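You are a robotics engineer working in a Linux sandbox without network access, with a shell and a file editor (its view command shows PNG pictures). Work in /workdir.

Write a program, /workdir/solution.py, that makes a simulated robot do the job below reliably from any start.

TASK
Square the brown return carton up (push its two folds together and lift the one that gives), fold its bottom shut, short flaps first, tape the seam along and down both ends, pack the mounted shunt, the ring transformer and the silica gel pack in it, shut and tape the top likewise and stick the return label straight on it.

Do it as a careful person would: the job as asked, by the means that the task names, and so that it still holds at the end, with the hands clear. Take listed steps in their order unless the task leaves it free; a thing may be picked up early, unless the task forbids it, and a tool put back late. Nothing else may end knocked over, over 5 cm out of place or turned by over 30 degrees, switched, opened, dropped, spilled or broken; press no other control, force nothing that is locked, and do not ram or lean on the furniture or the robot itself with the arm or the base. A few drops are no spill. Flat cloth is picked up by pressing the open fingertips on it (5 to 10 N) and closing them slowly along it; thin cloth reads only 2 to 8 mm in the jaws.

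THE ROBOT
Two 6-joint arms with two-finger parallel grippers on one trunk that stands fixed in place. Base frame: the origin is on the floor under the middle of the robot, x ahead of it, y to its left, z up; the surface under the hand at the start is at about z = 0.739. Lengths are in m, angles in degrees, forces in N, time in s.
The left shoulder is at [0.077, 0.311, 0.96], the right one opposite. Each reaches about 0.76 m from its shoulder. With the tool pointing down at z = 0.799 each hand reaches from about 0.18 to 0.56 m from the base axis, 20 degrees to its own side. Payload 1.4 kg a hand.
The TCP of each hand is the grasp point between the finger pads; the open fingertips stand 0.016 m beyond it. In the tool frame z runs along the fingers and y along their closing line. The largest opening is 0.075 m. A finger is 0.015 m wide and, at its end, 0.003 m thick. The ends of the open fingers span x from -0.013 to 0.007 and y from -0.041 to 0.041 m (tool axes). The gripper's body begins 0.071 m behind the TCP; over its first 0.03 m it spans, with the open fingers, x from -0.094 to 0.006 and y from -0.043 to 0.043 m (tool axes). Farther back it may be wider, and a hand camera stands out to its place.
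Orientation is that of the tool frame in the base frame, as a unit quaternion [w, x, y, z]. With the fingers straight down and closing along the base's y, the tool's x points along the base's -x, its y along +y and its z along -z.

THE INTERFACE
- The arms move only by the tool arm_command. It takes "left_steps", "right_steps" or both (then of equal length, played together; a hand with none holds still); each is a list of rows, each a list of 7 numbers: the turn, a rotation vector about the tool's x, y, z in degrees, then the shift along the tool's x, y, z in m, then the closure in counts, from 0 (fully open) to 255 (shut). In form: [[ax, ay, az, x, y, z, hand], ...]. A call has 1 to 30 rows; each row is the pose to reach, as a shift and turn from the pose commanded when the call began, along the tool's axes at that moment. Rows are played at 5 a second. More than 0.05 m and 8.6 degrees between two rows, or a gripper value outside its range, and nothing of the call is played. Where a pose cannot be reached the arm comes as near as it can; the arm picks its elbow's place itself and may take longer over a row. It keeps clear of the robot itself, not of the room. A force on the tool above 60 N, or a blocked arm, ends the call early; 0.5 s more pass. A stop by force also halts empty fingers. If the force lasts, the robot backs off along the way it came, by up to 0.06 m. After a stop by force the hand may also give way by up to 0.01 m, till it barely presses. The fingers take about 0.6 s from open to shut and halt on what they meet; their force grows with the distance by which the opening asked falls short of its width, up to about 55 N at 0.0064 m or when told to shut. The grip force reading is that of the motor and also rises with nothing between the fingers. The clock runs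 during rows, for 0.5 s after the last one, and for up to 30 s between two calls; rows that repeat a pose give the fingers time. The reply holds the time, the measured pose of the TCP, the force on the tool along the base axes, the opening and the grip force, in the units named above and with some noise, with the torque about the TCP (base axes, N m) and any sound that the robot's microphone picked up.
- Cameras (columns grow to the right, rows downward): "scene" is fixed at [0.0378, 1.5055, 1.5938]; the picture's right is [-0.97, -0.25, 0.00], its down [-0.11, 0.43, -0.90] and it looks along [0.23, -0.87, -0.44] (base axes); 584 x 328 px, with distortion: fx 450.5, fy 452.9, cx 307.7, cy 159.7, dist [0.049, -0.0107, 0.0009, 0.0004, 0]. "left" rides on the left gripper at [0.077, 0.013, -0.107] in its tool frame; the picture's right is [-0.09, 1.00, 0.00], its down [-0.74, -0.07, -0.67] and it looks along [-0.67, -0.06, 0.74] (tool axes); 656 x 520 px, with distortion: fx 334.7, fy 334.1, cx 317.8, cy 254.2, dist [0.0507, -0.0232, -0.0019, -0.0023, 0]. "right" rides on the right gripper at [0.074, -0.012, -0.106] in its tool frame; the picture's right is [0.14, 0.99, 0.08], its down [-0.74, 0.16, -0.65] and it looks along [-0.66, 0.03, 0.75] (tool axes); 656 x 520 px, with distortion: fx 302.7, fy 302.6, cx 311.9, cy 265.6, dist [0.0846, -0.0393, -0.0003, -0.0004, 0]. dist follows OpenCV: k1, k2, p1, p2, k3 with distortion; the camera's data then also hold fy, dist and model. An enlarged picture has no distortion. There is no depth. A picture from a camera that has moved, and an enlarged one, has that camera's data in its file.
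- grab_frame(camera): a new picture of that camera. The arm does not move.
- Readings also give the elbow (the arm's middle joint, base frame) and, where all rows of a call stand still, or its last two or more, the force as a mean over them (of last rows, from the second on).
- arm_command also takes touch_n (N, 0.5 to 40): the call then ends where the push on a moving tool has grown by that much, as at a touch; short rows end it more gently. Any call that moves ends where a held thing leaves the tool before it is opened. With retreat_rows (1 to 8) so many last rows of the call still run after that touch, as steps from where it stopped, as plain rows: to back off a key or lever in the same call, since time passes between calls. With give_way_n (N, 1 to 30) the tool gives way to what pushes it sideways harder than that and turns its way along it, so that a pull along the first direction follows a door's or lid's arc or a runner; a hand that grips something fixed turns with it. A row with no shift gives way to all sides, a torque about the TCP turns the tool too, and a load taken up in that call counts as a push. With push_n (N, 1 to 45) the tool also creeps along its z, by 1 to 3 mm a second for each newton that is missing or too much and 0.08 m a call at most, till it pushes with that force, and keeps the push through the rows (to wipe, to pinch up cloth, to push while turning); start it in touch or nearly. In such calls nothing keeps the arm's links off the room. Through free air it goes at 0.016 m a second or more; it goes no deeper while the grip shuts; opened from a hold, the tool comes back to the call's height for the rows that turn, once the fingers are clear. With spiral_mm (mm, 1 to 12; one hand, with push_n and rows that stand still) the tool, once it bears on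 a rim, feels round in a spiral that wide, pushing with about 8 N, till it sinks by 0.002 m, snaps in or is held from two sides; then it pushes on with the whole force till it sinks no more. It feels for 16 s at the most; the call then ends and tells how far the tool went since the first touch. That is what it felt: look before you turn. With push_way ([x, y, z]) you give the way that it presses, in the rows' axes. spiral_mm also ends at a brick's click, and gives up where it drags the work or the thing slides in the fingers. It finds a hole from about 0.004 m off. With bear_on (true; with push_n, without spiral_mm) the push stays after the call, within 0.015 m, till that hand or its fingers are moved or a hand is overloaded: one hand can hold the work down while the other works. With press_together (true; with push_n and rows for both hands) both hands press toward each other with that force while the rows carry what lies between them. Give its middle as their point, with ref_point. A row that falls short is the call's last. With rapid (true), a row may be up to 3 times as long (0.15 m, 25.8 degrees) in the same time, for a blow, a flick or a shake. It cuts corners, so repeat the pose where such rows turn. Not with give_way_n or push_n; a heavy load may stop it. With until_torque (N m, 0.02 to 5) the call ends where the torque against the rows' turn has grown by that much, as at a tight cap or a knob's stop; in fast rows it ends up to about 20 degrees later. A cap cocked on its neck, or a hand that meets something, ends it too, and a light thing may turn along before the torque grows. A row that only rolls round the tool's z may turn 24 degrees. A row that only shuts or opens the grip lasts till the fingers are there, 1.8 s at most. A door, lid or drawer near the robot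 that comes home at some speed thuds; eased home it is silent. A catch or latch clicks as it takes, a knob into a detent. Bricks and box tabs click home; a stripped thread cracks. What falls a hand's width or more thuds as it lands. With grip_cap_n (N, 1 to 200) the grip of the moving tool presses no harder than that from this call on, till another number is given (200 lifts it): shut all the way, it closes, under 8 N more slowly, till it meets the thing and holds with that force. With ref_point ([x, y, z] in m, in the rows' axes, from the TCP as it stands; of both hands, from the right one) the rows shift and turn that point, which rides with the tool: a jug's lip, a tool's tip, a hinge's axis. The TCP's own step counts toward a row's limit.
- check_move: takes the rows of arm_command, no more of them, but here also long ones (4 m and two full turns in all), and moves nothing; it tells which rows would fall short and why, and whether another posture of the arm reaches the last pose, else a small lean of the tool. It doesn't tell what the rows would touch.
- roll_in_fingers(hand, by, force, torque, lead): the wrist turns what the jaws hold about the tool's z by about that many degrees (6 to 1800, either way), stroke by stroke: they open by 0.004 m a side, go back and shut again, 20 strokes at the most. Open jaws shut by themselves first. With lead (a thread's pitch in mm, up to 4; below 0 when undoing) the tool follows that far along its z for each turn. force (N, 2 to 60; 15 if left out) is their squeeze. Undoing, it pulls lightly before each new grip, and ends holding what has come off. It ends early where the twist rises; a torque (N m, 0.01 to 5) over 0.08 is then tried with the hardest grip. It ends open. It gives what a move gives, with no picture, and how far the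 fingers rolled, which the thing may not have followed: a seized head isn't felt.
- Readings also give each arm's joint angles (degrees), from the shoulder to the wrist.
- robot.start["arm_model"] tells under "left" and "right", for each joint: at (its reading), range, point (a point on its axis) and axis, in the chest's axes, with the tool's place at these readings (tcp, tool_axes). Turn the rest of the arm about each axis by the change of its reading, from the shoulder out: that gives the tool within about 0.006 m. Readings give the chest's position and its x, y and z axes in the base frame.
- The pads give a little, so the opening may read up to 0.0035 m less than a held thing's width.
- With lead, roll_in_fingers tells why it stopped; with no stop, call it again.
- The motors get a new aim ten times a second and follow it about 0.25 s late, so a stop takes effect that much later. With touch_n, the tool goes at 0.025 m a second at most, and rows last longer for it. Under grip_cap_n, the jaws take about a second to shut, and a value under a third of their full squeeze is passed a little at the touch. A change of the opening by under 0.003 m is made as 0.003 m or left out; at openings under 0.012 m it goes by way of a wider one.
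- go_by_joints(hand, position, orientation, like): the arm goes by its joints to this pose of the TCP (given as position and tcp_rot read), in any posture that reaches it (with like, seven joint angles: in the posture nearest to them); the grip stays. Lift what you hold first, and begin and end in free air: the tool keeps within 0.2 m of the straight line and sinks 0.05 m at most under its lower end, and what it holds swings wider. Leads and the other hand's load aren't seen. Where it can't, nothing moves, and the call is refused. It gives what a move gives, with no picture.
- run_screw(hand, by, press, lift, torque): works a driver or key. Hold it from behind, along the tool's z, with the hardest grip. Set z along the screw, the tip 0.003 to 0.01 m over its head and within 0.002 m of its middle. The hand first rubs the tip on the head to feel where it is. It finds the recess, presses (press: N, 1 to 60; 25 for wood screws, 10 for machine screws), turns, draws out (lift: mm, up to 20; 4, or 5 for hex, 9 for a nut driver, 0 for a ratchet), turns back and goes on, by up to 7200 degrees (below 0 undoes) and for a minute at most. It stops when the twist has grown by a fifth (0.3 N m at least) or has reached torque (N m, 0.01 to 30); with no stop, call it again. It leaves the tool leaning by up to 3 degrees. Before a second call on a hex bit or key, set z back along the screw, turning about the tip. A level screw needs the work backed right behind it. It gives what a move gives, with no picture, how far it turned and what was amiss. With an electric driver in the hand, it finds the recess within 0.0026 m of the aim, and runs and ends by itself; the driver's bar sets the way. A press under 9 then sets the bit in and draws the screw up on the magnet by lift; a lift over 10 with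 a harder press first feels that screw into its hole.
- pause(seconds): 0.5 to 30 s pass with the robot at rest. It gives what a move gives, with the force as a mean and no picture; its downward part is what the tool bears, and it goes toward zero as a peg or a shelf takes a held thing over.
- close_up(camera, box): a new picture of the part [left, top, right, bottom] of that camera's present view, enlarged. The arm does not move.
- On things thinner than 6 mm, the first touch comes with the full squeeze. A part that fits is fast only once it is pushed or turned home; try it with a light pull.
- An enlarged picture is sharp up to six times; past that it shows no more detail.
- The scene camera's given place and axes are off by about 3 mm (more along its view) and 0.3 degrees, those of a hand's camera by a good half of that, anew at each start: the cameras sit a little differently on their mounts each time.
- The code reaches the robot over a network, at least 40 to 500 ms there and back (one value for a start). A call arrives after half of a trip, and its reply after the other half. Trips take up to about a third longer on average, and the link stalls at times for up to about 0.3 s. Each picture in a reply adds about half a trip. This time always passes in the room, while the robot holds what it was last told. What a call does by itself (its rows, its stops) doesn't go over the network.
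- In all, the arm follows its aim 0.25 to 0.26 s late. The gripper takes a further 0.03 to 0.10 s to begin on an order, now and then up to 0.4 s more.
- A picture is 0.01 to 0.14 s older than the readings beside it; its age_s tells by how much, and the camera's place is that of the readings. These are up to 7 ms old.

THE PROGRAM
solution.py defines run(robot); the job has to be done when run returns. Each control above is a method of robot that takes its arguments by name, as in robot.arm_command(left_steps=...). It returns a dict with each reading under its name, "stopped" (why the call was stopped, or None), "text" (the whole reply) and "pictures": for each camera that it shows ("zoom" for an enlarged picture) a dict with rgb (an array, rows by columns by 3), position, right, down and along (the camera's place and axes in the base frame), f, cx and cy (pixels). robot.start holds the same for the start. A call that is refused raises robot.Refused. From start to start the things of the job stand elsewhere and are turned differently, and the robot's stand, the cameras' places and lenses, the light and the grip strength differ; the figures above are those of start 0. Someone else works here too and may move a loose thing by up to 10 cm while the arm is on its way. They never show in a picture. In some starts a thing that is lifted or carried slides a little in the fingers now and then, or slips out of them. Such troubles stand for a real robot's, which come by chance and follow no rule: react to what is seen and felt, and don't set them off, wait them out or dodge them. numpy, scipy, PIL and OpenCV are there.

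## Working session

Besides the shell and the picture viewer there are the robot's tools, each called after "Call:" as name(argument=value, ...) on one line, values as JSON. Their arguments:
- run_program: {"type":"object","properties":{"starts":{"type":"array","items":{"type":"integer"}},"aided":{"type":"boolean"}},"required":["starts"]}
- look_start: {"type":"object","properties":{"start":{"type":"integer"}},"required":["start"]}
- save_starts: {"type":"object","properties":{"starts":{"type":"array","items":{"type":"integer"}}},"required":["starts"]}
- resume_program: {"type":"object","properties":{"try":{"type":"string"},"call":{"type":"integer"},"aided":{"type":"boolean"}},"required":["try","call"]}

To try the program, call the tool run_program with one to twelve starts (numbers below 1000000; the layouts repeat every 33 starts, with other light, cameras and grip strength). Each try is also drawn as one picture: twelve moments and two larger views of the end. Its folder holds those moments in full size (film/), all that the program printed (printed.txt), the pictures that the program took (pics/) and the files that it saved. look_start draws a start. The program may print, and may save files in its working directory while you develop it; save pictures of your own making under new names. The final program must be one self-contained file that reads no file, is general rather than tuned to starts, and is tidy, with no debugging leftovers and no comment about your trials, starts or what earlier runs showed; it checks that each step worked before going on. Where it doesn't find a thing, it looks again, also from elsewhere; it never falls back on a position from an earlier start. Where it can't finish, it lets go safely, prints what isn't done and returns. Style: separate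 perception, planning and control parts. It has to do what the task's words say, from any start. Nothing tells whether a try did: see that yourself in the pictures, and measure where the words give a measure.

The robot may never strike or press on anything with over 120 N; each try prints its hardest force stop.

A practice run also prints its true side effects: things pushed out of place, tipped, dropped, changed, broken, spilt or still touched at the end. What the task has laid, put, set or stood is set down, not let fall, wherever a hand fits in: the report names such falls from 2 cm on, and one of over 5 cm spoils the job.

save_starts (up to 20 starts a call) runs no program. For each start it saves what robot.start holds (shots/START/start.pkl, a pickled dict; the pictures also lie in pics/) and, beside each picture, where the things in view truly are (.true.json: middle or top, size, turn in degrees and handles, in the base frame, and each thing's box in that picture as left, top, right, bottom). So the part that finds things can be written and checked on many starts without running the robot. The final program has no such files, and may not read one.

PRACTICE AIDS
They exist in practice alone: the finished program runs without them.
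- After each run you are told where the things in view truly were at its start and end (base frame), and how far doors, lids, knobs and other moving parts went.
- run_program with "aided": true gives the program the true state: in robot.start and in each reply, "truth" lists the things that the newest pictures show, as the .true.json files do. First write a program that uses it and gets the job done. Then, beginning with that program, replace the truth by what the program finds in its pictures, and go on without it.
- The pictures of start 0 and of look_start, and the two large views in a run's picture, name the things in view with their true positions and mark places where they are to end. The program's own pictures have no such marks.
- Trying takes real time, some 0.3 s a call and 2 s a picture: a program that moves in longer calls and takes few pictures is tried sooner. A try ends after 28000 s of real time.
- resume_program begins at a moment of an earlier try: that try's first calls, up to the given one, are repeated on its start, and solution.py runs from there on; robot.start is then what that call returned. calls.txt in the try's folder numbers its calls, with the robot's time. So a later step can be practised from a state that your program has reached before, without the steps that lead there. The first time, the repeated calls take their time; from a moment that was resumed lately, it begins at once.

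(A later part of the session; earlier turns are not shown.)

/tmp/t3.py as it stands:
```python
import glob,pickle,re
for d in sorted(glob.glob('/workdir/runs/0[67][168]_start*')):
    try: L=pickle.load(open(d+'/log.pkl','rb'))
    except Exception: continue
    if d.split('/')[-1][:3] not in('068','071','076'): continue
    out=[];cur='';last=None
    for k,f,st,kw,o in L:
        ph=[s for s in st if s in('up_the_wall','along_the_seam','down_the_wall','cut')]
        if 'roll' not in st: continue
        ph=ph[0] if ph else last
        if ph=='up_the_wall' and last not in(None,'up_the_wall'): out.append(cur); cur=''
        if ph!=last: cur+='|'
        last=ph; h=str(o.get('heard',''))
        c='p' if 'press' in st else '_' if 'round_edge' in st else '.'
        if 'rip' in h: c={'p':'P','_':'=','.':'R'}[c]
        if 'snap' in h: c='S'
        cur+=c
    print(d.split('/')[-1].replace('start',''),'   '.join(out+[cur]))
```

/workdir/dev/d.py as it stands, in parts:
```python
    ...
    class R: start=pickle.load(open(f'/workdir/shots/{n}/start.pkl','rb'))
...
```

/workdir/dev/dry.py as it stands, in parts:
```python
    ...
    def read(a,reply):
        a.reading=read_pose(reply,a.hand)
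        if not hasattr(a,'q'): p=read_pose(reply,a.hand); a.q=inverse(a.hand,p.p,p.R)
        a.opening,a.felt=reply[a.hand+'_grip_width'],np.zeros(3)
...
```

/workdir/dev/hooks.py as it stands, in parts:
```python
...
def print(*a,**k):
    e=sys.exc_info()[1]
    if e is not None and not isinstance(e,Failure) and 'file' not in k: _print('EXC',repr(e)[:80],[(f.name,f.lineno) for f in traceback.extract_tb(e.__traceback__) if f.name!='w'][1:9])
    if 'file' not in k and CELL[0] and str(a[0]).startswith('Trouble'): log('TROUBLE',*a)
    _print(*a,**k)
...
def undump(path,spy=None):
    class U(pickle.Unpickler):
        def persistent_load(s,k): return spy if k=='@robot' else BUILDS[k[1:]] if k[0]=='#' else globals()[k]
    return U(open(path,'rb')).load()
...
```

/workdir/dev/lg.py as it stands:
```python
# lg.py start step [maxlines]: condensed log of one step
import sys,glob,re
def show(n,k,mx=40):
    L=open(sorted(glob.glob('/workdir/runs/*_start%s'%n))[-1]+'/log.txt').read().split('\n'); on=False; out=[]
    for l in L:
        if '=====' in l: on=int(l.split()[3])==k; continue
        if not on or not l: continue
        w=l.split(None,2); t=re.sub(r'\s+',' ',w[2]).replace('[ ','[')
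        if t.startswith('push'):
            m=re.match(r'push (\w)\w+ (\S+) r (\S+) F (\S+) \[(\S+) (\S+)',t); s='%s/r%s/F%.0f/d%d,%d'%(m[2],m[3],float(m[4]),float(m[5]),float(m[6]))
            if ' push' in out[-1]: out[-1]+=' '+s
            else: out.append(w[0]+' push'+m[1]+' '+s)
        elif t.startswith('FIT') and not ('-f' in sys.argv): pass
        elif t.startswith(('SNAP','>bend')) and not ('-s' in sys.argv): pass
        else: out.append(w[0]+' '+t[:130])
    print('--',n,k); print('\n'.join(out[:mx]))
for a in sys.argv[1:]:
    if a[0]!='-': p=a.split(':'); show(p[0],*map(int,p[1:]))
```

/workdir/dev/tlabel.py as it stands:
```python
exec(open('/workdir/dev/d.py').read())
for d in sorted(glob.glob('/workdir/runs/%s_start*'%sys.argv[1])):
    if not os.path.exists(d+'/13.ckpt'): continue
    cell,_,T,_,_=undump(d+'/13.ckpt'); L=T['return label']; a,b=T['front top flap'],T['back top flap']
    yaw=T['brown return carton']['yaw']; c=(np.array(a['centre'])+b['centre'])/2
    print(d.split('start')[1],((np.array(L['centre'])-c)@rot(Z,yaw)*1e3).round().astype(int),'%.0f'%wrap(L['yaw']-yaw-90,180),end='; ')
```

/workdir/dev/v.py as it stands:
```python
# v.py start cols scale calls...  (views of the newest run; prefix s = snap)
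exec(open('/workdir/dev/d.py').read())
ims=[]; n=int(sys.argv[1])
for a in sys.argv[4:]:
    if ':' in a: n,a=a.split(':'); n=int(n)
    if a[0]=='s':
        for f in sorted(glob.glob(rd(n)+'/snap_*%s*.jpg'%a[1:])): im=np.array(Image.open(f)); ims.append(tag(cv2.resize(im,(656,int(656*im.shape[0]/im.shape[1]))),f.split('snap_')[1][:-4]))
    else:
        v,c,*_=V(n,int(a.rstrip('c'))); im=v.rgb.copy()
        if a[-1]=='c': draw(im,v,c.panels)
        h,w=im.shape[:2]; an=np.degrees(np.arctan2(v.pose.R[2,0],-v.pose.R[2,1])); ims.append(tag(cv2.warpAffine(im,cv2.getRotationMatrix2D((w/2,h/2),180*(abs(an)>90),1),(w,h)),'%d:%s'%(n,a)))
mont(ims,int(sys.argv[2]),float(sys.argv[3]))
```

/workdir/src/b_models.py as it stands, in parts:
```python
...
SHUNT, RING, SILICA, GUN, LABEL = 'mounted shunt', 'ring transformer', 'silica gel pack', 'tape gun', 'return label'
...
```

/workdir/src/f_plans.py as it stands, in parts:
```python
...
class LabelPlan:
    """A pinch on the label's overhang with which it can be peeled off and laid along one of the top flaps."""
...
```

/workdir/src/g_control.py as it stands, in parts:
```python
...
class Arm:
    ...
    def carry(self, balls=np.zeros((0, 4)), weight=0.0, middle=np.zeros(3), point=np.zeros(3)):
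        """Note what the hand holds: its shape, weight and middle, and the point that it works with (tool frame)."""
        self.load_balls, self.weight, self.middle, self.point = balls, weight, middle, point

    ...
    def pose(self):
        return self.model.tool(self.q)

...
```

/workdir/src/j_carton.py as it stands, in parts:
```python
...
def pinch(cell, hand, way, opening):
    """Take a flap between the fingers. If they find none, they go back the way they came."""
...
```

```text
truly, at the start (base frame, m): brown return carton middle [0.505, 0.269, 0.744], turned -86.0 degrees; mounted shunt middle [0.402, 0.466, 0.758], turned 83.0 degrees; brown return carton inside top [0.456, 0.266, 0.82], turned -86.0 degrees; ring transformer middle [0.269, 0.488, 0.761], turned 110.0 degrees; silica gel pack middle [0.557, 0.468, 0.756], turned 89.0 degrees; return label middle [0.609, -0.329, 0.817], turned -83.0 degrees; brown return carton left bottom flap middle [0.413, 0.298, 0.75], turned to 0.0 degrees (shut 90.0, open 0.0); brown return carton right bottom flap middle [0.427, 0.079, 0.746], turned to -0.0 degrees (shut 90.0, open 0.0); brown return carton back bottom flap middle [0.421, 0.114, 0.753], turned to 0.0 degrees (shut 90.0, open 0.0); brown return carton front bottom flap middle [0.412, 0.263, 0.744], turned to 0.0 degrees (shut 90.0, open 0.0); brown return carton left wall middle [0.503, 0.304, 0.75], turned to 2.0 degrees (shut 90.0, open 0.0); brown return carton back wall middle [0.515, 0.12, 0.753], turned to 178.0 degrees (shut 90.0, open 0.0); red tape gun middle [0.495, -0.192, 0.771], turned 34.0 degrees; brown return carton left top flap middle [0.593, 0.31, 0.75], turned to 0.0 degrees (shut 90.0, open 0.0); brown return carton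 front top flap middle [0.599, 0.275, 0.744], turned to 0.0 degrees (shut 90.0, open 0.0); brown return carton back top flap middle [0.609, 0.125, 0.753], turned to 0.0 degrees (shut 90.0, open 0.0)
truly, at the end (base frame, m): brown return carton middle [0.446, -0.008, 0.799], turned 155.0 degrees; brown return carton inside top [0.478, 0.062, 0.75], turned 155.0 degrees; return label middle [0.458, 0.045, 0.857], turned -115.0 degrees; brown return carton right top flap middle [0.409, 0.096, 0.847], turned to 95.5 degrees (shut 90.0, open 0.0); brown return carton right wall middle [0.374, 0.11, 0.799], turned to 87.5 degrees (shut 90.0, open 0.0); brown return carton back top flap middle [0.488, 0.1, 0.855], turned to 90.4 degrees (shut 90.0, open 0.0); brown return carton back wall middle [0.504, 0.134, 0.799], turned to 92.5 degrees (shut 90.0, open 0.0); red tape gun middle [0.497, -0.19, 0.771], turned 33.0 degrees; brown return carton right bottom flap middle [0.409, 0.095, 0.747], turned to 89.7 degrees (shut 90.0, open 0.0); brown return carton front top flap middle [0.462, 0.027, 0.855], turned to 90.3 degrees (shut 90.0, open 0.0); label feeder middle [0.636, -0.326, 0.779], turned -83.0 degrees
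truly, parts that move: brown return carton left bottom flap turns from 90 (shut) to 0 (open) degrees: 0 at the start, 0 to 156.4 on the way, 89.7 at the end; brown return carton right bottom flap turns from 90 (shut) to 0 (open) degrees: -0 at the start, -0.6 to 153.9 on the way, 89.7 at the end; brown return carton back bottom flap turns from 90 (shut) to 0 (open) degrees: 0 at the start, -5.5 to 90.4 on the way, 90 at the end; brown return carton front bottom flap turns from 90 (shut) to 0 (open) degrees: 0 at the start, -2.7 to 90.4 on the way, 90 at the end; brown return carton left wall turns from 90 (shut) to 0 (open) degrees: 2 at the start, 2 to 135 on the way, 87.5 at the end; brown return carton back wall turns from 90 (shut) to 0 (open) degrees: 178 at the start, 45 to 178 on the way, 92.5 at the end; brown return carton left top flap turns from 90 (shut) to 0 (open) degrees: 0 at the start, -3.2 to 153.3 on the way, 91.9 at the end; brown return carton front top flap turns from 90 (shut) to 0 (open) degrees: 0 at the start, -6.9 to 90.4 on the way, 90.3 at the end
DONE
real 2823 cpu 124

start 170: the program ran to its end; ended at 1892 s after 852 calls; force stops 0; side effects: none; picture: runs/078_start170/film.png
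truly, at the start (base frame, m): brown return carton middle [0.467, 0.126, 0.744], turned -68.0 degrees; mounted shunt middle [0.417, 0.38, 0.757], turned 33.0 degrees; brown return carton inside top [0.421, 0.107, 0.82], turned -68.0 degrees; ring transformer middle [0.569, 0.372, 0.76], turned -101.0 degrees; silica gel pack middle [0.759, 0.108, 0.755], turned 42.0 degrees; return label middle [0.629, -0.458, 0.817], turned -85.0 degrees; brown return carton back bottom flap middle [0.435, -0.048, 0.753], turned to 0.0 degrees (shut 90.0, open 0.0); brown return carton right bottom flap middle [0.451, -0.08, 0.746], turned to -0.0 degrees (shut 90.0, open 0.0); brown return carton front bottom flap middle [0.38, 0.091, 0.744], turned to 0.0 degrees (shut 90.0, open 0.0); brown return carton left bottom flap middle [0.37, 0.125, 0.75], turned to 0.0 degrees (shut 90.0, open 0.0); brown return carton back wall middle [0.522, -0.014, 0.753], turned to 178.0 degrees (shut 90.0, open 0.0); brown return carton right wall middle [0.535, -0.047, 0.746], turned to 2.0 degrees (shut 90.0, open 0.0); brown return carton left wall middle [0.454, 0.158, 0.75], turned to 2.0 degrees (shut 90.0, open 0.0); brown return carton back top flap middle [0.609, 0.021, 0.753], turned to 0.0 degrees (shut 90.0, open 0.0); brown return carton right top flap middle [0.619, -0.013, 0.746], turned to -0.0 degrees (shut 90.0, open 0.0); brown return carton front top flap middle [0.554, 0.16, 0.744], turned to 0.0 degrees (shut 90.0, open 0.0)
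truly, at the end (base frame, m): brown return carton middle [0.523, 0.031, 0.799], turned -30.0 degrees; return label middle [0.464, -0.064, 0.858], turned 60.0 degrees; brown return carton back wall middle [0.451, -0.105, 0.799], turned to 92.6 degrees (shut 90.0, open 0.0); brown return carton back top flap middle [0.47, -0.072, 0.855], turned to 90.3 degrees (shut 90.0, open 0.0); brown return carton left wall middle [0.39, 0.019, 0.799], turned to 87.4 degrees (shut 90.0, open 0.0); brown return carton left top flap middle [0.424, 0.002, 0.848], turned to 95.3 degrees (shut 90.0, open 0.0); brown return carton right top flap middle [0.55, -0.075, 0.85], turned to 92.0 degrees (shut 90.0, open 0.0)
truly, parts that move: brown return carton back bottom flap turns from 90 (shut) to 0 (open) degrees: 0 at the start, -4.7 to 90.3 on the way, 90 at the end; brown return carton right bottom flap turns from 90 (shut) to 0 (open) degrees: -0 at the start, -0.6 to 149.9 on the way, 89.7 at the end; brown return carton front bottom flap turns from 90 (shut) to 0 (open) degrees: 0 at the start, -2.9 to 90.5 on the way, 90 at the end; brown return carton left bottom flap turns from 90 (shut) to 0 (open) degrees: 0 at the start, 0 to 162.1 on the way, 89.7 at the end; brown return carton back wall turns from 90 (shut) to 0 (open) degrees: 178 at the start, 45 to 178 on the way, 92.6 at the end; brown return carton right wall turns from 90 (shut) to 0 (open) degrees: 2 at the start, 2 to 135 on the way, 87.4 at the end; brown return carton left wall turns from 90 (shut) to 0 (open) degrees: 2 at the start, 2 to 135 on the way, 87.4 at the end; brown return carton back top flap turns from 90 (shut) to 0 (open) degrees: 0 at the start, -6.5 to 90.4 on the way, 90.3 at the end
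DONE
real 2650 cpu 125

start 173: the program ran to its end; ended at 2316 s after 1051 calls; force stops 0; side effects: none; picture: runs/078_start173/film.png
truly, at the start (base frame, m): brown return carton middle [0.34, 0.222, 0.748], turned -85.0 degrees; mounted shunt middle [0.295, 0.398, 0.762], turned 98.0 degrees; brown return carton inside top [0.29, 0.218, 0.825], turned -85.0 degrees; ring transformer middle [0.519, 0.259, 0.766], turned 90.0 degrees; silica gel pack middle [0.524, 0.377, 0.76], turned -118.0 degrees; return label middle [0.532, -0.313, 0.822], turned -53.0 degrees; brown return carton back bottom flap middle [0.258, 0.065, 0.757], turned to 0.0 degrees (shut 90.0, open 0.0); brown return carton left wall middle [0.337, 0.257, 0.755], turned to 2.0 degrees (shut 90.0, open 0.0); brown return carton back wall middle [0.352, 0.073, 0.757], turned to 178.0 degrees (shut 90.0, open 0.0); brown return carton left bottom flap middle [0.247, 0.25, 0.755], turned to 0.0 degrees (shut 90.0, open 0.0); brown return carton left top flap middle [0.427, 0.264, 0.755], turned to 0.0 degrees (shut 90.0, open 0.0); brown return carton front bottom flap middle [0.246, 0.215, 0.748], turned to 0.0 degrees (shut 90.0, open 0.0); brown return carton front top flap middle [0.433, 0.23, 0.748], turned to 0.0 degrees (shut 90.0, open 0.0); brown return carton back top flap middle [0.445, 0.08, 0.757], turned to 0.0 degrees (shut 90.0, open 0.0); red tape gun middle [0.575, -0.104, 0.775], turned 26.0 degrees; leaflet middle [0.738, 0.273, 0.879], turned -77.0 degrees
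truly, at the end (base frame, m): brown return carton middle [0.429, 0.047, 0.804], turned 153.0 degrees; brown return carton inside top [0.464, 0.116, 0.754], turned 153.0 degrees; return label middle [0.449, 0.089, 0.862], turned 63.0 degrees; brown return carton right top flap middle [0.397, 0.151, 0.852], turned to 95.4 degrees (shut 90.0, open 0.0); brown return carton right wall middle [0.362, 0.167, 0.804], turned to 88.2 degrees (shut 90.0, open 0.0); brown return carton back top flap middle [0.478, 0.152, 0.859], turned to 90.2 degrees (shut 90.0, open 0.0); brown return carton back wall middle [0.495, 0.186, 0.804], turned to 91.8 degrees (shut 90.0, open 0.0); brown return carton front top flap middle [0.446, 0.081, 0.859], turned to 90.2 degrees (shut 90.0, open 0.0); label feeder middle [0.553, -0.297, 0.784], turned -53.0 degrees; brown return carton back bottom flap middle [0.478, 0.152, 0.748], turned to 90.0 degrees (shut 90.0, open 0.0); brown return carton left top flap middle [0.527, 0.082, 0.856], turned to 89.9 degrees (shut 90.0, open 0.0); brown return carton front bottom flap middle [0.446, 0.081, 0.748], turned to 90.0 degrees (shut 90.0, open 0.0)
truly, parts that move: brown return carton back bottom flap turns from 90 (shut) to 0 (open) degrees: 0 at the start, -5.8 to 90.4 on the way, 90 at the end; brown return carton left wall turns from 90 (shut) to 0 (open) degrees: 2 at the start, 2 to 135 on the way, 88.2 at the end; brown return carton back wall turns from 90 (shut) to 0 (open) degrees: 178 at the start, 45 to 178 on the way, 91.8 at the end; brown return carton left bottom flap turns from 90 (shut) to 0 (open) degrees: 0 at the start, 0 to 160.7 on the way, 89.7 at the end; brown return carton left top flap turns from 90 (shut) to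 0 (open) degrees: 0 at the start, -4.3 to 122.8 on the way, 89.9 at the end; brown return carton front bottom flap turns from 90 (shut) to 0 (open) degrees: 0 at the start, -2.8 to 90.4 on the way, 90 at the end; brown return carton front top flap turns from 90 (shut) to 0 (open) degrees: 0 at the start, -14.6 to 90.4 on the way, 90.2 at the end; brown return carton back top flap turns from 90 (shut) to 0 (open) degrees: 0 at the start, -6 to 90.3 on the way, 90.2 at the end
Trouble while trying to stick the label on: the label is not on the carton.
Trouble while trying to put the tape gun back: a move was stopped: stopped in row 5 (right hand): the held thing left the tool; the commanded pose is now the measured one.
DONE
real 3208 cpu 174

start 174: the program ran to its end; ended at 2057 s after 875 calls; force stops 0; side effects: none; picture: runs/078_start174/film.png
truly, at the start (base frame, m): brown return carton middle [0.489, 0.125, 0.747], turned -80.0 degrees; mounted shunt middle [0.491, 0.417, 0.76], turned -88.0 degrees; brown return carton inside top [0.441, 0.117, 0.824], turned -80.0 degrees; ring transformer middle [0.707, 0.185, 0.764], turned -98.0 degrees; silica gel pack middle [0.705, 0.329, 0.761], turned 49.0 degrees; return label middle [0.583, -0.429, 0.821], turned -127.0 degrees; brown return carton back bottom flap middle [0.423, -0.038, 0.757], turned to 0.0 degrees (shut 90.0, open 0.0); brown return carton right bottom flap middle [0.433, -0.072, 0.75], turned to -0.0 degrees (shut 90.0, open 0.0); brown return carton front bottom flap middle [0.397, 0.109, 0.747], turned to 0.0 degrees (shut 90.0, open 0.0); brown return carton left bottom flap middle [0.395, 0.145, 0.754], turned to 0.0 degrees (shut 90.0, open 0.0);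 brown return carton back wall middle [0.515, -0.022, 0.757], turned to 178.0 degrees (shut 90.0, open 0.0); brown return carton left wall middle [0.483, 0.16, 0.754], turned to 2.0 degrees (shut 90.0, open 0.0); brown return carton left top flap middle [0.572, 0.175, 0.754], turned to 0.0 degrees (shut 90.0, open 0.0); brown return carton back top flap middle [0.608, -0.006, 0.757], turned to 0.0 degrees (shut 90.0, open 0.0); brown return carton front top flap middle [0.582, 0.142, 0.747], turned to 0.0 degrees (shut 90.0, open 0.0); red tape gun middle [0.594, -0.266, 0.775], turned -14.0 degrees
truly, at the end (base frame, m): brown return carton middle [0.425, -0.103, 0.803], turned 152.0 degrees; return label middle [0.444, -0.057, 0.861], turned -118.0 degrees; brown return carton front top flap middle [0.443, -0.07, 0.859], turned to 90.3 degrees (shut 90.0, open 0.0); label feeder middle [0.603, -0.445, 0.783], turned -127.0 degrees; brown return carton right top flap middle [0.394, 0.002, 0.855], turned to 90.1 degrees (shut 90.0, open 0.0); brown return carton left top flap middle [0.523, -0.07, 0.853], turned to 93.0 degrees (shut 90.0, open 0.0); brown return carton right wall middle [0.359, 0.018, 0.803], turned to 87.5 degrees (shut 90.0, open 0.0); red tape gun middle [0.594, -0.268, 0.775], turned -15.0 degrees
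truly, parts that move: brown return carton back bottom flap turns from 90 (shut) to 0 (open) degrees: 0 at the start, -7 to 90.4 on the way, 90 at the end; brown return carton right bottom flap turns from 90 (shut) to 0 (open) degrees: -0 at the start, -0.2 to 153.1 on the way, 89.7 at the end; brown return carton front bottom flap turns from 90 (shut) to 0 (open) degrees: 0 at the start, -2.8 to 90.4 on the way, 90 at the end; brown return carton left bottom flap turns from 90 (shut) to 0 (open) degrees: 0 at the start, 0 to 153.5 on the way, 89.7 at the end; brown return carton back wall turns from 90 (shut) to 0 (open) degrees: 178 at the start, 45 to 178 on the way, 92.5 at the end; brown return carton left wall turns from 90 (shut) to 0 (open) degrees: 2 at the start, 2 to 135 on the way, 87.5 at the end; brown return carton left top flap turns from 90 (shut) to 0 (open) degrees: 0 at the start, -3.4 to 153.7 on the way, 93 at the end; brown return carton back top flap turns from 90 (shut) to 0 (open) degrees: 0 at the start, -6.7 to 90.4 on the way, 90.3 at the end
Trouble while trying to stick the label on: the right arm fell short.
DONE
real 2792 cpu 122

start 176: the program ran to its end; ended at 1960 s after 838 calls; force stops 0; side effects: none; picture: runs/078_start176/film.png
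truly, at the start (base frame, m): mounted shunt middle [0.533, 0.412, 0.755], turned -20.0 degrees; brown return carton inside top [0.483, 0.147, 0.819], turned -158.0 degrees; ring transformer middle [0.372, 0.331, 0.759], turned -128.0 degrees; silica gel pack middle [0.638, 0.33, 0.755], turned -95.0 degrees; return label middle [0.421, -0.411, 0.816], turned -123.0 degrees; brown return carton right wall middle [0.331, 0.03, 0.745], turned to 2.0 degrees (shut 90.0, open 0.0); brown return carton back wall middle [0.364, 0.044, 0.752], turned to 178.0 degrees (shut 90.0, open 0.0); brown return carton right top flap middle [0.365, -0.053, 0.745], turned to -0.0 degrees (shut 90.0, open 0.0); brown return carton back top flap middle [0.399, -0.043, 0.752], turned to 0.0 degrees (shut 90.0, open 0.0); brown return carton right bottom flap middle [0.297, 0.113, 0.745], turned to -0.0 degrees (shut 90.0, open 0.0); brown return carton back bottom flap middle [0.328, 0.13, 0.752], turned to 0.0 degrees (shut 90.0, open 0.0); brown return carton front top flap middle [0.538, 0.014, 0.743], turned to 0.0 degrees (shut 90.0, open 0.0); red tape gun middle [0.42, -0.24, 0.77], turned -21.0 degrees; brown return carton front bottom flap middle [0.466, 0.188, 0.743], turned to 0.0 degrees (shut 90.0, open 0.0); brown return carton left wall middle [0.535, 0.114, 0.749], turned to 2.0 degrees (shut 90.0, open 0.0); brown return carton left top flap middle [0.569, 0.031, 0.749], turned to 0.0 degrees (shut 90.0, open 0.0)
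truly, at the end (base frame, m): brown return carton middle [0.423, -0.107, 0.798], turned 153.0 degrees; return label middle [0.452, -0.067, 0.856], turned -119.0 degrees; label feeder middle [0.443, -0.425, 0.778], turned -123.0 degrees; red tape gun middle [0.421, -0.238, 0.77], turned -38.0 degrees; brown return carton front top flap middle [0.441, -0.073, 0.854], turned to 90.3 degrees (shut 90.0, open 0.0); brown return carton right top flap middle [0.391, -0.003, 0.85], turned to 90.2 degrees (shut 90.0, open 0.0); brown return carton left top flap middle [0.52, -0.073, 0.848], turned to 93.1 degrees (shut 90.0, open 0.0); brown return carton right wall middle [0.356, 0.014, 0.798], turned to 87.6 degrees (shut 90.0, open 0.0)
truly, parts that move: brown return carton right wall turns from 90 (shut) to 0 (open) degrees: 2 at the start, 2 to 135 on the way, 87.6 at the end; brown return carton back wall turns from 90 (shut) to 0 (open) degrees: 178 at the start, 45 to 178 on the way, 92.4 at the end; brown return carton right top flap turns from 90 (shut) to 0 (open) degrees: -0 at the start, -0 to 152.5 on the way, 90.2 at the end; brown return carton back top flap turns from 90 (shut) to 0 (open) degrees: 0 at the start, -6.1 to 90.4 on the way, 90.3 at the end; brown return carton right bottom flap turns from 90 (shut) to 0 (open) degrees: -0 at the start, -0.3 to 152.6 on the way, 89.7 at the end; brown return carton back bottom flap turns from 90 (shut) to 0 (open) degrees: 0 at the start, -5.1 to 90.4 on the way, 90 at the end; brown return carton front top flap turns from 90 (shut) to 0 (open) degrees: 0 at the start, -7.2 to 90.4 on the way, 90.3 at the end; brown return carton front bottom flap turns from 90 (shut) to 0 (open) degrees: 0 at the start,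 -2.8 to 90.4 on the way, 90 at the end
DONE
real 2686 cpu 123

start 186: the program ran to its end; ended at 2355 s after 920 calls; force stops 0; side effects: none; picture: runs/078_start186/film.png
truly, at the start (base frame, m): brown return carton middle [0.49, 0.09, 0.751], turned -118.0 degrees; mounted shunt middle [0.477, 0.356, 0.764], turned 151.0 degrees; brown return carton inside top [0.446, 0.113, 0.827], turned -118.0 degrees; ring transformer middle [0.376, 0.284, 0.766], turned 3.0 degrees; silica gel pack middle [0.693, 0.295, 0.763], turned 164.0 degrees; return label middle [0.369, -0.491, 0.824], turned -72.0 degrees; brown return carton back bottom flap middle [0.337, 0.001, 0.76], turned to 0.0 degrees (shut 90.0, open 0.0); brown return carton back wall middle [0.42, -0.043, 0.76], turned to 178.0 degrees (shut 90.0, open 0.0); brown return carton front bottom flap middle [0.407, 0.134, 0.751], turned to 0.0 degrees (shut 90.0, open 0.0); brown return carton back top flap middle [0.504, -0.086, 0.76], turned to 0.0 degrees (shut 90.0, open 0.0); brown return carton left bottom flap middle [0.427, 0.163, 0.757], turned to 0.0 degrees (shut 90.0, open 0.0); brown return carton left wall middle [0.506, 0.121, 0.757], turned to 2.0 degrees (shut 90.0, open 0.0); red tape gun middle [0.422, -0.303, 0.778], turned 8.0 degrees; brown return carton front top flap middle [0.573, 0.047, 0.751], turned to 0.0 degrees (shut 90.0, open 0.0); brown return carton left top flap middle [0.586, 0.079, 0.757], turned to 0.0 degrees (shut 90.0, open 0.0)
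truly, at the end (base frame, m): brown return carton middle [0.487, 0.027, 0.806], turned -28.0 degrees; return label middle [0.369, -0.491, 0.824], turned -72.0 degrees; label feeder middle [0.394, -0.483, 0.786], turned -72.0 degrees; red tape gun middle [0.423, -0.305, 0.778], turned 7.0 degrees; brown return carton back wall middle [0.421, -0.112, 0.806], turned to 92.6 degrees (shut 90.0, open 0.0); brown return carton back top flap middle [0.439, -0.078, 0.862], turned to 90.3 degrees (shut 90.0, open 0.0); brown return carton right top flap middle [0.519, -0.078, 0.858], turned to 90.3 degrees (shut 90.0, open 0.0); brown return carton left top flap middle [0.39, -0.007, 0.857], turned to 90.8 degrees (shut 90.0, open 0.0); brown return carton back bottom flap middle [0.439, -0.078, 0.751], turned to 90.0 degrees (shut 90.0, open 0.0); brown return carton left wall middle [0.355, 0.009, 0.806], turned to 87.4 degrees (shut 90.0, open 0.0)
truly, parts that move: brown return carton back bottom flap turns from 90 (shut) to 0 (open) degrees: 0 at the start, -5.1 to 90.4 on the way, 90 at the end; brown return carton back wall turns from 90 (shut) to 0 (open) degrees: 178 at the start, 45 to 178 on the way, 92.6 at the end; brown return carton front bottom flap turns from 90 (shut) to 0 (open) degrees: 0 at the start, -2.5 to 90.4 on the way, 90 at the end; brown return carton back top flap turns from 90 (shut) to 0 (open) degrees: 0 at the start, -8 to 90.4 on the way, 90.3 at the end; brown return carton left bottom flap turns from 90 (shut) to 0 (open) degrees: 0 at the start, 0 to 158.4 on the way, 89.7 at the end; brown return carton left wall turns from 90 (shut) to 0 (open) degrees: 2 at the start, 2 to 135 on the way, 87.4 at the end; brown return carton front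 top flap turns from 90 (shut) to 0 (open) degrees: 0 at the start, -6.7 to 90.3 on the way, 90.3 at the end; brown return carton left top flap turns from 90 (shut) to 0 (open) degrees: 0 at the start, -8.5 to 153.5 on the way, 90.8 at the end
Trouble while trying to stick the label on: the label cannot be taken to the carton.
Trouble while trying to stick the label on: the label cannot be taken to the carton.
Trouble while trying to stick the label on: the label cannot be taken to the carton.
Trouble while trying to stick the label on: the label cannot be taken to the carton.
Trouble while trying to stick the label on: the label cannot be taken to the carton.
Trouble while trying to stick the label on: the label cannot be taken to the carton.
Trouble while trying to stick the label on: the label cannot be taken to the carton.
Trouble while trying to stick the label on: the label cannot be taken to the carton.
FAILED 12 stick the label on
DONE
real 3038 cpu 171

start 191: the program ran to its end; ended at 1947 s after 877 calls; force stops 0; side effects: none; picture: runs/078_start191/film.png
truly, at the start (base frame, m): brown return carton middle [0.465, 0.173, 0.732], turned -104.0 degrees; mounted shunt middle [0.493, 0.56, 0.745], turned -152.0 degrees; brown return carton inside top [0.417, 0.185, 0.809], turned -104.0 degrees; ring transformer middle [0.456, 0.351, 0.75], turned 176.0 degrees; silica gel pack middle [0.65, 0.322, 0.744], turned 1.0 degrees; return label middle [0.511, -0.42, 0.806], turned -72.0 degrees; brown return carton right bottom flap middle [0.332, 0.016, 0.735], turned to -0.0 degrees (shut 90.0, open 0.0); brown return carton back bottom flap middle [0.337, 0.051, 0.741], turned to 0.0 degrees (shut 90.0, open 0.0); brown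 return carton left bottom flap middle [0.386, 0.229, 0.739], turned to 0.0 degrees (shut 90.0, open 0.0); brown return carton front bottom flap middle [0.374, 0.196, 0.732], turned to 0.0 degrees (shut 90.0, open 0.0); brown return carton back wall middle [0.428, 0.028, 0.741], turned to 178.0 degrees (shut 90.0, open 0.0); brown return carton left wall middle [0.474, 0.207, 0.739], turned to 2.0 degrees (shut 90.0, open 0.0); brown return carton back top flap middle [0.519, 0.005, 0.741], turned to 0.0 degrees (shut 90.0, open 0.0); brown return carton left top flap middle [0.561, 0.185, 0.739], turned to 0.0 degrees (shut 90.0, open 0.0); brown return carton front top flap middle [0.556, 0.15, 0.732], turned to 0.0 degrees (shut 90.0, open 0.0); red tape gun middle [0.552, -0.241, 0.759], turned -5.0 degrees
truly, at the end (base frame, m): brown return carton middle [0.493, 0.035, 0.788], turned -30.0 degrees; return label middle [0.431, -0.06, 0.845], turned 61.0 degrees; label feeder middle [0.536, -0.412, 0.768], turned -72.0 degrees; brown return carton back wall middle [0.422, -0.101, 0.788], turned to 92.5 degrees (shut 90.0, open 0.0); brown return carton back top flap middle [0.441, -0.068, 0.843], turned to 90.3 degrees (shut 90.0, open 0.0); red tape gun middle [0.55, -0.24, 0.759], turned -5.0 degrees; brown return carton right top flap middle [0.52, -0.072, 0.838], turned to 92.3 degrees (shut 90.0, open 0.0); brown return carton left top flap middle [0.394, 0.005, 0.835], turned to 96.4 degrees (shut 90.0, open 0.0); brown return carton left wall middle [0.361, 0.023, 0.788], turned to 87.5 degrees (shut 90.0, open 0.0)
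truly, parts that move: brown return carton right bottom flap turns from 90 (shut) to 0 (open) degrees: -0 at the start, -0.8 to 154 on the way, 89.7 at the end; brown return carton back bottom flap turns from 90 (shut) to 0 (open) degrees: 0 at the start, -5.9 to 90.4 on the way, 90 at the end; brown return carton left bottom flap turns from 90 (shut) to 0 (open) degrees: 0 at the start, 0 to 153.4 on the way, 89.7 at the end; brown return carton front bottom flap turns from 90 (shut) to 0 (open) degrees: 0 at the start, -2.6 to 90.4 on the way, 90 at the end; brown return carton back wall turns from 90 (shut) to 0 (open) degrees: 178 at the start, 45 to 178 on the way, 92.5 at the end; brown return carton left wall turns from 90 (shut) to 0 (open) degrees: 2 at the start, 2 to 135 on the way, 87.5 at the end; brown return carton back top flap turns from 90 (shut) to 0 (open) degrees: 0 at the start, -8.2 to 90.4 on the way, 90.3 at the end; brown return carton left top flap turns from 90 (shut) to 0 (open) degrees: 0 at the start, -4 to 162.7 on the way, 96.4 at the end
Trouble while trying to tape the bottom: a move was stopped: stopped in row 7 (right hand): the held thing left the tool; the commanded pose is now the measured one.
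DONE
real 2707 cpu 124

start 193: the program ran to its end; ended at 2085 s after 914 calls; force stops 0; side effects: none; picture: runs/078_start193/film.png
truly, at the start (base frame, m): brown return carton middle [0.458, 0.25, 0.733], turned -81.0 degrees; mounted shunt middle [0.659, 0.234, 0.746], turned 40.0 degrees; brown return carton inside top [0.409, 0.242, 0.81], turned -81.0 degrees; ring transformer middle [0.398, 0.591, 0.75], turned 90.0 degrees; silica gel pack middle [0.351, 0.421, 0.746], turned 126.0 degrees; return label middle [0.642, -0.242, 0.807], turned -81.0 degrees; brown return carton back bottom flap middle [0.389, 0.087, 0.742], turned to 0.0 degrees (shut 90.0, open 0.0); brown return carton right bottom flap middle [0.398, 0.053, 0.736], turned to -0.0 degrees (shut 90.0, open 0.0); brown return carton left bottom flap middle [0.363, 0.27, 0.74], turned to 0.0 degrees (shut 90.0, open 0.0); brown return carton front bottom flap middle [0.365, 0.235, 0.733], turned to 0.0 degrees (shut 90.0, open 0.0); brown return carton back wall middle [0.481, 0.102, 0.742], turned to 178.0 degrees (shut 90.0, open 0.0); brown return carton left wall middle [0.452, 0.285, 0.74], turned to 2.0 degrees (shut 90.0, open 0.0); brown return carton left top flap middle [0.541, 0.299, 0.74], turned to 0.0 degrees (shut 90.0, open 0.0); red tape gun middle [0.527, -0.103, 0.761], turned 8.0 degrees; brown return carton back top flap middle [0.574, 0.116, 0.742], turned to 0.0 degrees (shut 90.0, open 0.0); brown return carton front top flap middle [0.55, 0.265, 0.733], turned to 0.0 degrees (shut 90.0, open 0.0)
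truly, at the end (base frame, m): brown return carton middle [0.482, 0.213, 0.789], turned -31.0 degrees; brown return carton inside top [0.443, 0.148, 0.739], turned -31.0 degrees; return label middle [0.441, 0.117, 0.847], turned -122.0 degrees; brown return carton left top flap middle [0.383, 0.185, 0.84], turned to 90.9 degrees (shut 90.0, open 0.0); brown return carton left wall middle [0.35, 0.203, 0.789], turned to 87.4 degrees (shut 90.0, open 0.0); brown return carton front top flap middle [0.463, 0.181, 0.844], turned to 90.3 degrees (shut 90.0, open 0.0); brown return carton back top flap middle [0.429, 0.111, 0.845], turned to 90.2 degrees (shut 90.0, open 0.0); brown return carton front bottom flap middle [0.463, 0.181, 0.733], turned to 90.0 degrees (shut 90.0, open 0.0); brown return carton right top flap middle [0.508, 0.107, 0.84], turned to 91.8 degrees (shut 90.0, open 0.0); brown return carton back wall middle [0.409, 0.078, 0.789], turned to 92.6 degrees (shut 90.0, open 0.0); brown return carton back bottom flap middle [0.429, 0.111, 0.733], turned to 90.0 degrees (shut 90.0, open 0.0)
truly, parts that move: brown return carton back bottom flap turns from 90 (shut) to 0 (open) degrees: 0 at the start, -4.3 to 90.4 on the way, 90 at the end; brown return carton right bottom flap turns from 90 (shut) to 0 (open) degrees: -0 at the start, -0.4 to 153 on the way, 89.7 at the end; brown return carton left bottom flap turns from 90 (shut) to 0 (open) degrees: 0 at the start, 0 to 162.6 on the way, 89.7 at the end; brown return carton front bottom flap turns from 90 (shut) to 0 (open) degrees: 0 at the start, -2.8 to 90.5 on the way, 90 at the end; brown return carton back wall turns from 90 (shut) to 0 (open) degrees: 178 at the start, 45 to 178 on the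 way, 92.6 at the end; brown return carton left wall turns from 90 (shut) to 0 (open) degrees: 2 at the start, 2 to 135 on the way, 87.4 at the end; brown return carton left top flap turns from 90 (shut) to 0 (open) degrees: 0 at the start, -4.5 to 154.1 on the way, 90.9 at the end; brown return carton back top flap turns from 90 (shut) to 0 (open) degrees: 0 at the start, -7.7 to 90.4 on the way, 90.2 at the end
Trouble while trying to square the carton up: a move was stopped: stopped in row 7 (right hand): the held thing left the tool; the commanded pose is now the measured one.
DONE
real 2786 cpu 130

start 136: the program ran to its end; ended at 1980 s after 881 calls; force stops 0; side effects: none; picture: runs/078_start136/film.png
truly, at the start (base frame, m): brown return carton middle [0.449, 0.084, 0.747], turned -79.0 degrees; mounted shunt middle [0.529, 0.278, 0.76], turned 79.0 degrees; brown return carton inside top [0.4, 0.074, 0.823], turned -79.0 degrees; ring transformer middle [0.458, 0.356, 0.762], turned 175.0 degrees; silica gel pack middle [0.72, 0.2, 0.759], turned 60.0 degrees; return label middle [0.582, -0.502, 0.82], turned -98.0 degrees; brown return carton back bottom flap middle [0.386, -0.082, 0.756], turned to 0.0 degrees (shut 90.0, open 0.0); brown return carton front bottom flap middle [0.357, 0.065, 0.747], turned to 0.0 degrees (shut 90.0, open 0.0); brown return carton left bottom flap middle [0.354, 0.101, 0.753], turned to 0.0 degrees (shut 90.0, open 0.0); brown return carton back wall middle [0.478, -0.063, 0.756], turned to 178.0 degrees (shut 90.0, open 0.0); brown return carton left wall middle [0.442, 0.118, 0.753], turned to 2.0 degrees (shut 90.0, open 0.0); red tape gun middle [0.418, -0.29, 0.774], turned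 10.0 degrees; brown return carton back top flap middle [0.57, -0.044, 0.756], turned to 0.0 degrees (shut 90.0, open 0.0); brown return carton front top flap middle [0.541, 0.103, 0.747], turned to 0.0 degrees (shut 90.0, open 0.0); brown return carton left top flap middle [0.53, 0.136, 0.753], turned to 0.0 degrees (shut 90.0, open 0.0)
truly, at the end (base frame, m): brown return carton middle [0.433, -0.122, 0.802], turned 151.0 degrees; return label middle [0.454, -0.074, 0.86], turned -120.0 degrees; red tape gun middle [0.419, -0.291, 0.774], turned 10.0 degrees; brown return carton front top flap middle [0.452, -0.089, 0.858], turned to 90.3 degrees (shut 90.0, open 0.0); brown return carton right top flap middle [0.403, -0.017, 0.85], turned to 95.3 degrees (shut 90.0, open 0.0); brown return carton left top flap middle [0.531, -0.09, 0.853], turned to 91.4 degrees (shut 90.0, open 0.0); label feeder middle [0.608, -0.506, 0.782], turned -98.0 degrees; brown return carton front bottom flap middle [0.452, -0.089, 0.747], turned to 90.0 degrees (shut 90.0, open 0.0)
truly, parts that move: brown return carton back bottom flap turns from 90 (shut) to 0 (open) degrees: 0 at the start, -3.9 to 90.4 on the way, 90 at the end; brown return carton front bottom flap turns from 90 (shut) to 0 (open) degrees: 0 at the start, -2.7 to 90.3 on the way, 90 at the end; brown return carton left bottom flap turns from 90 (shut) to 0 (open) degrees: 0 at the start, 0 to 151.5 on the way, 89.7 at the end; brown return carton back wall turns from 90 (shut) to 0 (open) degrees: 178 at the start, 45 to 178 on the way, 92.5 at the end; brown return carton left wall turns from 90 (shut) to 0 (open) degrees: 2 at the start, 2 to 135 on the way, 87.5 at the end; brown return carton back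 top flap turns from 90 (shut) to 0 (open) degrees: 0 at the start, -6.1 to 90.4 on the way, 90.4 at the end; brown return carton front top flap turns from 90 (shut) to 0 (open) degrees: 0 at the start, -6.9 to 90.4 on the way, 90.3 at the end; brown return carton left top flap turns from 90 (shut) to 0 (open) degrees: 0 at the start, -2.3 to 150.9 on the way, 91.4 at the end
Trouble while trying to put the tape gun back: a move was stopped: stopped in row 16 (right hand): the held thing left the tool; the commanded pose is now the measured one.
DONE
real 2776 cpu 130
```

```bash
cd /workdir
python3 dev/lg.py 186:12:8 173:12:40 174:12:22 | cut -c1-150; grep -h WEIGHT runs/078_start*/log.txt | cut -d' ' -f4,6 | tr '\n' ';'; python3 dev/tlabel.py 078; sed -i "s/'\/workdir\/runs\/0\[67\]\[168\]_start\*'/'\/workdir\/runs\/'+sys.argv[1]+'_start*'/; s/^import glob/import sys,glob/; /not in('068'/d" /tmp/t3.py; cp /tmp/t3.py dev/trip.py; echo; python3 dev/trip.py 078
```

```text
-- 186 12
720 FIND return label [720] None
724 FIND return label [724] None
729 FIND return label [729] None
734 FIND return label [734] None
736 FIND return label [736] [0.368 -0.496] -73 m 0.80 v 1.00 s 1.00 ERR [1. -3.] -1.0
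736 TROUBLE Trouble while trying to stick the label on: the label cannot be taken to the carton.
736 >let_go
741 CARTON [0.456 -0.046 0.802] yaw -29 up 1 op 87 fl [90 90 90 90 90 90 90 90]
-- 173 12
868 FIND return label [868] None
873 FIND return label [873] None
878 FIND return label [878] None
883 FIND return label [883] None
885 FIND return label [885] [0.54 -0.308] -51 m 0.92 v 1.00 s 1.00 ERR [-6. -8.] -0.1
903 CARTON [0.452 -0.035 0.8 ] yaw 149 up 1 op 88 fl [90 90 90 90 90 90 90 90]
905 FIND return label [905] None
908 FIND return label [908] None
912 FIND return label [912] None
916 FIND return label [916] None
916 TROUBLE Trouble while trying to stick the label on: the label is not on the carton.
916 >let_go
921 CARTON [0.452 -0.035 0.8 ] yaw 149 up 1 op 88 fl [90 90 90 90 90 90 90 90]
924 FIND return label [924] None
928 FIND return label [928] None
932 FIND return label [932] None
936 FIND return label [936] None
938 FIND return label [938] [0.54 -0.307] -52 m 0.93 v 1.00 s 1.00 ERR [-6. -7.] -0.8
960 CARTON [0.449 -0.025 0.8 ] yaw 146 up 1 op 87 fl [90 90 90 90 90 90 90 90]
962 FIND return label [962] [0.435 -0.051] 57 m 0.91 v 0.96 s 1.00 ERR [1. -3.] 0.2
962 >press_label
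962 PLAN press the label on [16. 37. inf] ['right']
979 CARTON [0.449 -0.026 0.8 ] yaw 147 up 1 op 88 fl [90 90 90 90 90 90 90 90]
-- 174 12
777 FIND return label [777] None
781 FIND return label [781] None
785 FIND return label [785] None
789 FIND return label [789] None
791 FIND return label [791] [0.575 -0.442] -128 m 0.91 v 1.00 s 1.00 ERR [0. -3.] 0.4
806 CARTON [0.457 -0.043 0.802] yaw 151 up 1 op 87 fl [90 90 90 90 90 90 90 90]
808 FIND return label [808] [0.439 -0.066] -120 m 0.87 v 1.00 s 1.00 ERR [-2. -0.] -0.8
808 >press_label
808 PLAN press the label on [29. 48. inf] ['right']
819 NOTE right hand out of reach, approached as far as the arm can row 2 (row 2: the arm would meet the other arm; short by 0.006 m an
819 FAIL go the right arm fell short
819 FAIL press_label the right arm fell short
819 TROUBLE Trouble while trying to stick the label on: the right arm fell short.
819 >let_go
828 CARTON [0.457 -0.042 0.802] yaw 151 up 1 op 88 fl [90 90 90 90 90 90 90 90]
830 FIND return label [830] [0.44 -0.066] -119 m 0.89 v 1.00 s 1.00 ERR [-2. -1.] 0.1
830 >press_label
830 PLAN press the label on [29. 48. inf] ['right']
845 CARTON [0.458 -0.043 0.802] yaw 151 up 1 op 87 fl [90 90 90 90 90 90 90 90]
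3.6 0;3.9 0;6.5 3;0.5 5;4.3 -6;4.9 -1;4.6 -1;4.0 2;0.5 5;2.0 5;1.5 -1;1.6 1;1.9 4;2.0 3;6.3 -0;0.5 3;4.1 2;3.1 1;0.5 4;2.0 3;3.3 4;2.3 -4;2.6 0;3.7 3;2.0 1;1.5 5;2.4 0;2.0 2;3.3 1;3.3 3;2.0 4;1.9 2;3.4 2;1.5 0;0.5 3;4.2 1;4.1 3;2.0 -1;2.1 4;4.4 0;4.0 0;3.9 3;1.3 4;0.5 4;2.0 4;2.0 4;1.5 5;0.5 -1;136 [ 2 24  2] -1; 165 [ 2 32  2] 0; 166 [-11  29   2] -1; 167 [  2 -34   2] -1; 168 [ 7 24  2] -1; 170 [ -6 -35   3] 0; 173 [-1 31  3] 0; 174 [ 2 27  2] 0; 176 [-10  28   2] -2; 186 [ 135 -436  -38] 46; 191 [ -9 -37   2] 1; 193 [ 11 -28   3] -1; 
078_136 |.RpRR.___PR|R.R.|_____PR.|S..   |.RpR.___PR|RR.R|_____PR|S..
078_165 |.RpRR.___PR|R.R|_____PR|S..   |.RpRR___PR|R.R.|_____PR.|S..   |.RpR.R___PR|RRR|____PR|S..
078_166 |.RpRR___PR|RRR|_____PR|S..   |...RpR___PR|RRR.|____PR.|S..
078_167 |.RpRR__=pppR|R..R.|_____PR.|S..   |.SpR.=__PR|R.R|_____PR|S..
078_168 |...RpRR___PR|R.R.|_____PR..|S..   |.SpR.__=pppR|R.RR|____PRS.|S..
078_170 |...RpR___PR|R.R.|_____PR.|S..   |...RpR___PR|R.R|____PR|S..
078_173 |.RpR.___PR|RRR.|_____PR.|S..   |.RpR..___PR|RRR.|_____PR.|S..
078_174 |...RpRR___PR|R.R.|____PR.|S..   |...RpR___PR|RRRR|____PR|S..
078_176 |.RpRR___PR|R..R|_____PR.|S..   |..RpRR___PR|RR.R|____PR|S..
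078_186 |..pppR.R_____PR|RR.R|____PR.|S..   |.RpRR___PR|R..R|____PR.|S..
078_191 |...RpRR___PR|R.R.|____PR.|S..   |...RpR___PR|R.R|____PR|S..
078_193 |.RpRR___PR|R.R|_____PR|S..   |.RpRR.___PR|R.R.|____PR|S..
```

```bash
cd /workdir && cat > dev/tlab2.py <<'E'
exec(open('/workdir/dev/d.py').read())
O=Options; made=[]
class Options(O):
    def __init__(s,*a,**k): O.__init__(s,*a,**k); made.append(s)
for d in sys.argv[1:]:
    cell=undump(d+'/12.ckpt')[0]; made.clear(); cell.bot['right'].carry(); t0=time.time()
    try: p=LabelPlan(cell,cell.things[LABEL]); r='dip %d slant %d el %.0f'%(p.dip,p.slant,np.degrees(np.arcsin(-p.pinch.R[2,2])))
    except Failure as e: r='FAIL'
    peel,lay=made[-2:]; s=peel.scores+lay.scores; k=s.argmax()
    m=[o.margins[list(o.index).index(k)].round() if np.isfinite(s[k]) else o.margins[0].round() for o in (peel,lay)]
    if np.isfinite(s).sum()<int(os.environ.get('N',60)): print(d[-9:],cell.things[LABEL].pose.p[:2],np.isfinite(peel.scores).sum(),np.isfinite(lay.scores).sum(),np.isfinite(s).sum(),r,*m,'%.0fs'%(time.time()-t0))
E
python3 dev/tlab2.py runs/078_start186 runs/078_start173 /tmp/dry/?  /tmp/dry/??; python3 dev/v.py 186 2 0.8 736 173:885
```

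```text
_start186 [ 0.368 -0.496] 0 684 0 FAIL [  6. -13.  32.] [17. 46. 24.] 1s
tmp/dry/5 [ 0.629 -0.458] 996 594 38 dip 45 slant -50 el 29 [41.  7. 27.] [19. 50. 21.] 1s
tmp/dry/6 [ 0.401 -0.562] 252 684 46 dip 55 slant -40 el 36 [ 9. 24. 32.] [25. 50. 29.] 1s
mp/dry/11 [ 0.421 -0.411] 504 702 18 dip 35 slant 10 el 49 [ 3. 39. 42.] [15. 41. 24.] 1s
mp/dry/19 [ 0.468 -0.492] 660 666 53 dip 55 slant -40 el 36 [10. 39. 32.] [24. 49. 29.] 1s
mp/dry/21 [ 0.369 -0.491] 36 612 2 dip 55 slant -40 el 44 [ 7. 21. 32.] [12. 49. 29.] 1s
mp/dry/23 [ 0.479 -0.458] 720 648 39 dip 35 slant -50 el 39 [16. 43. 27.] [14. 49. 15.] 1s
```

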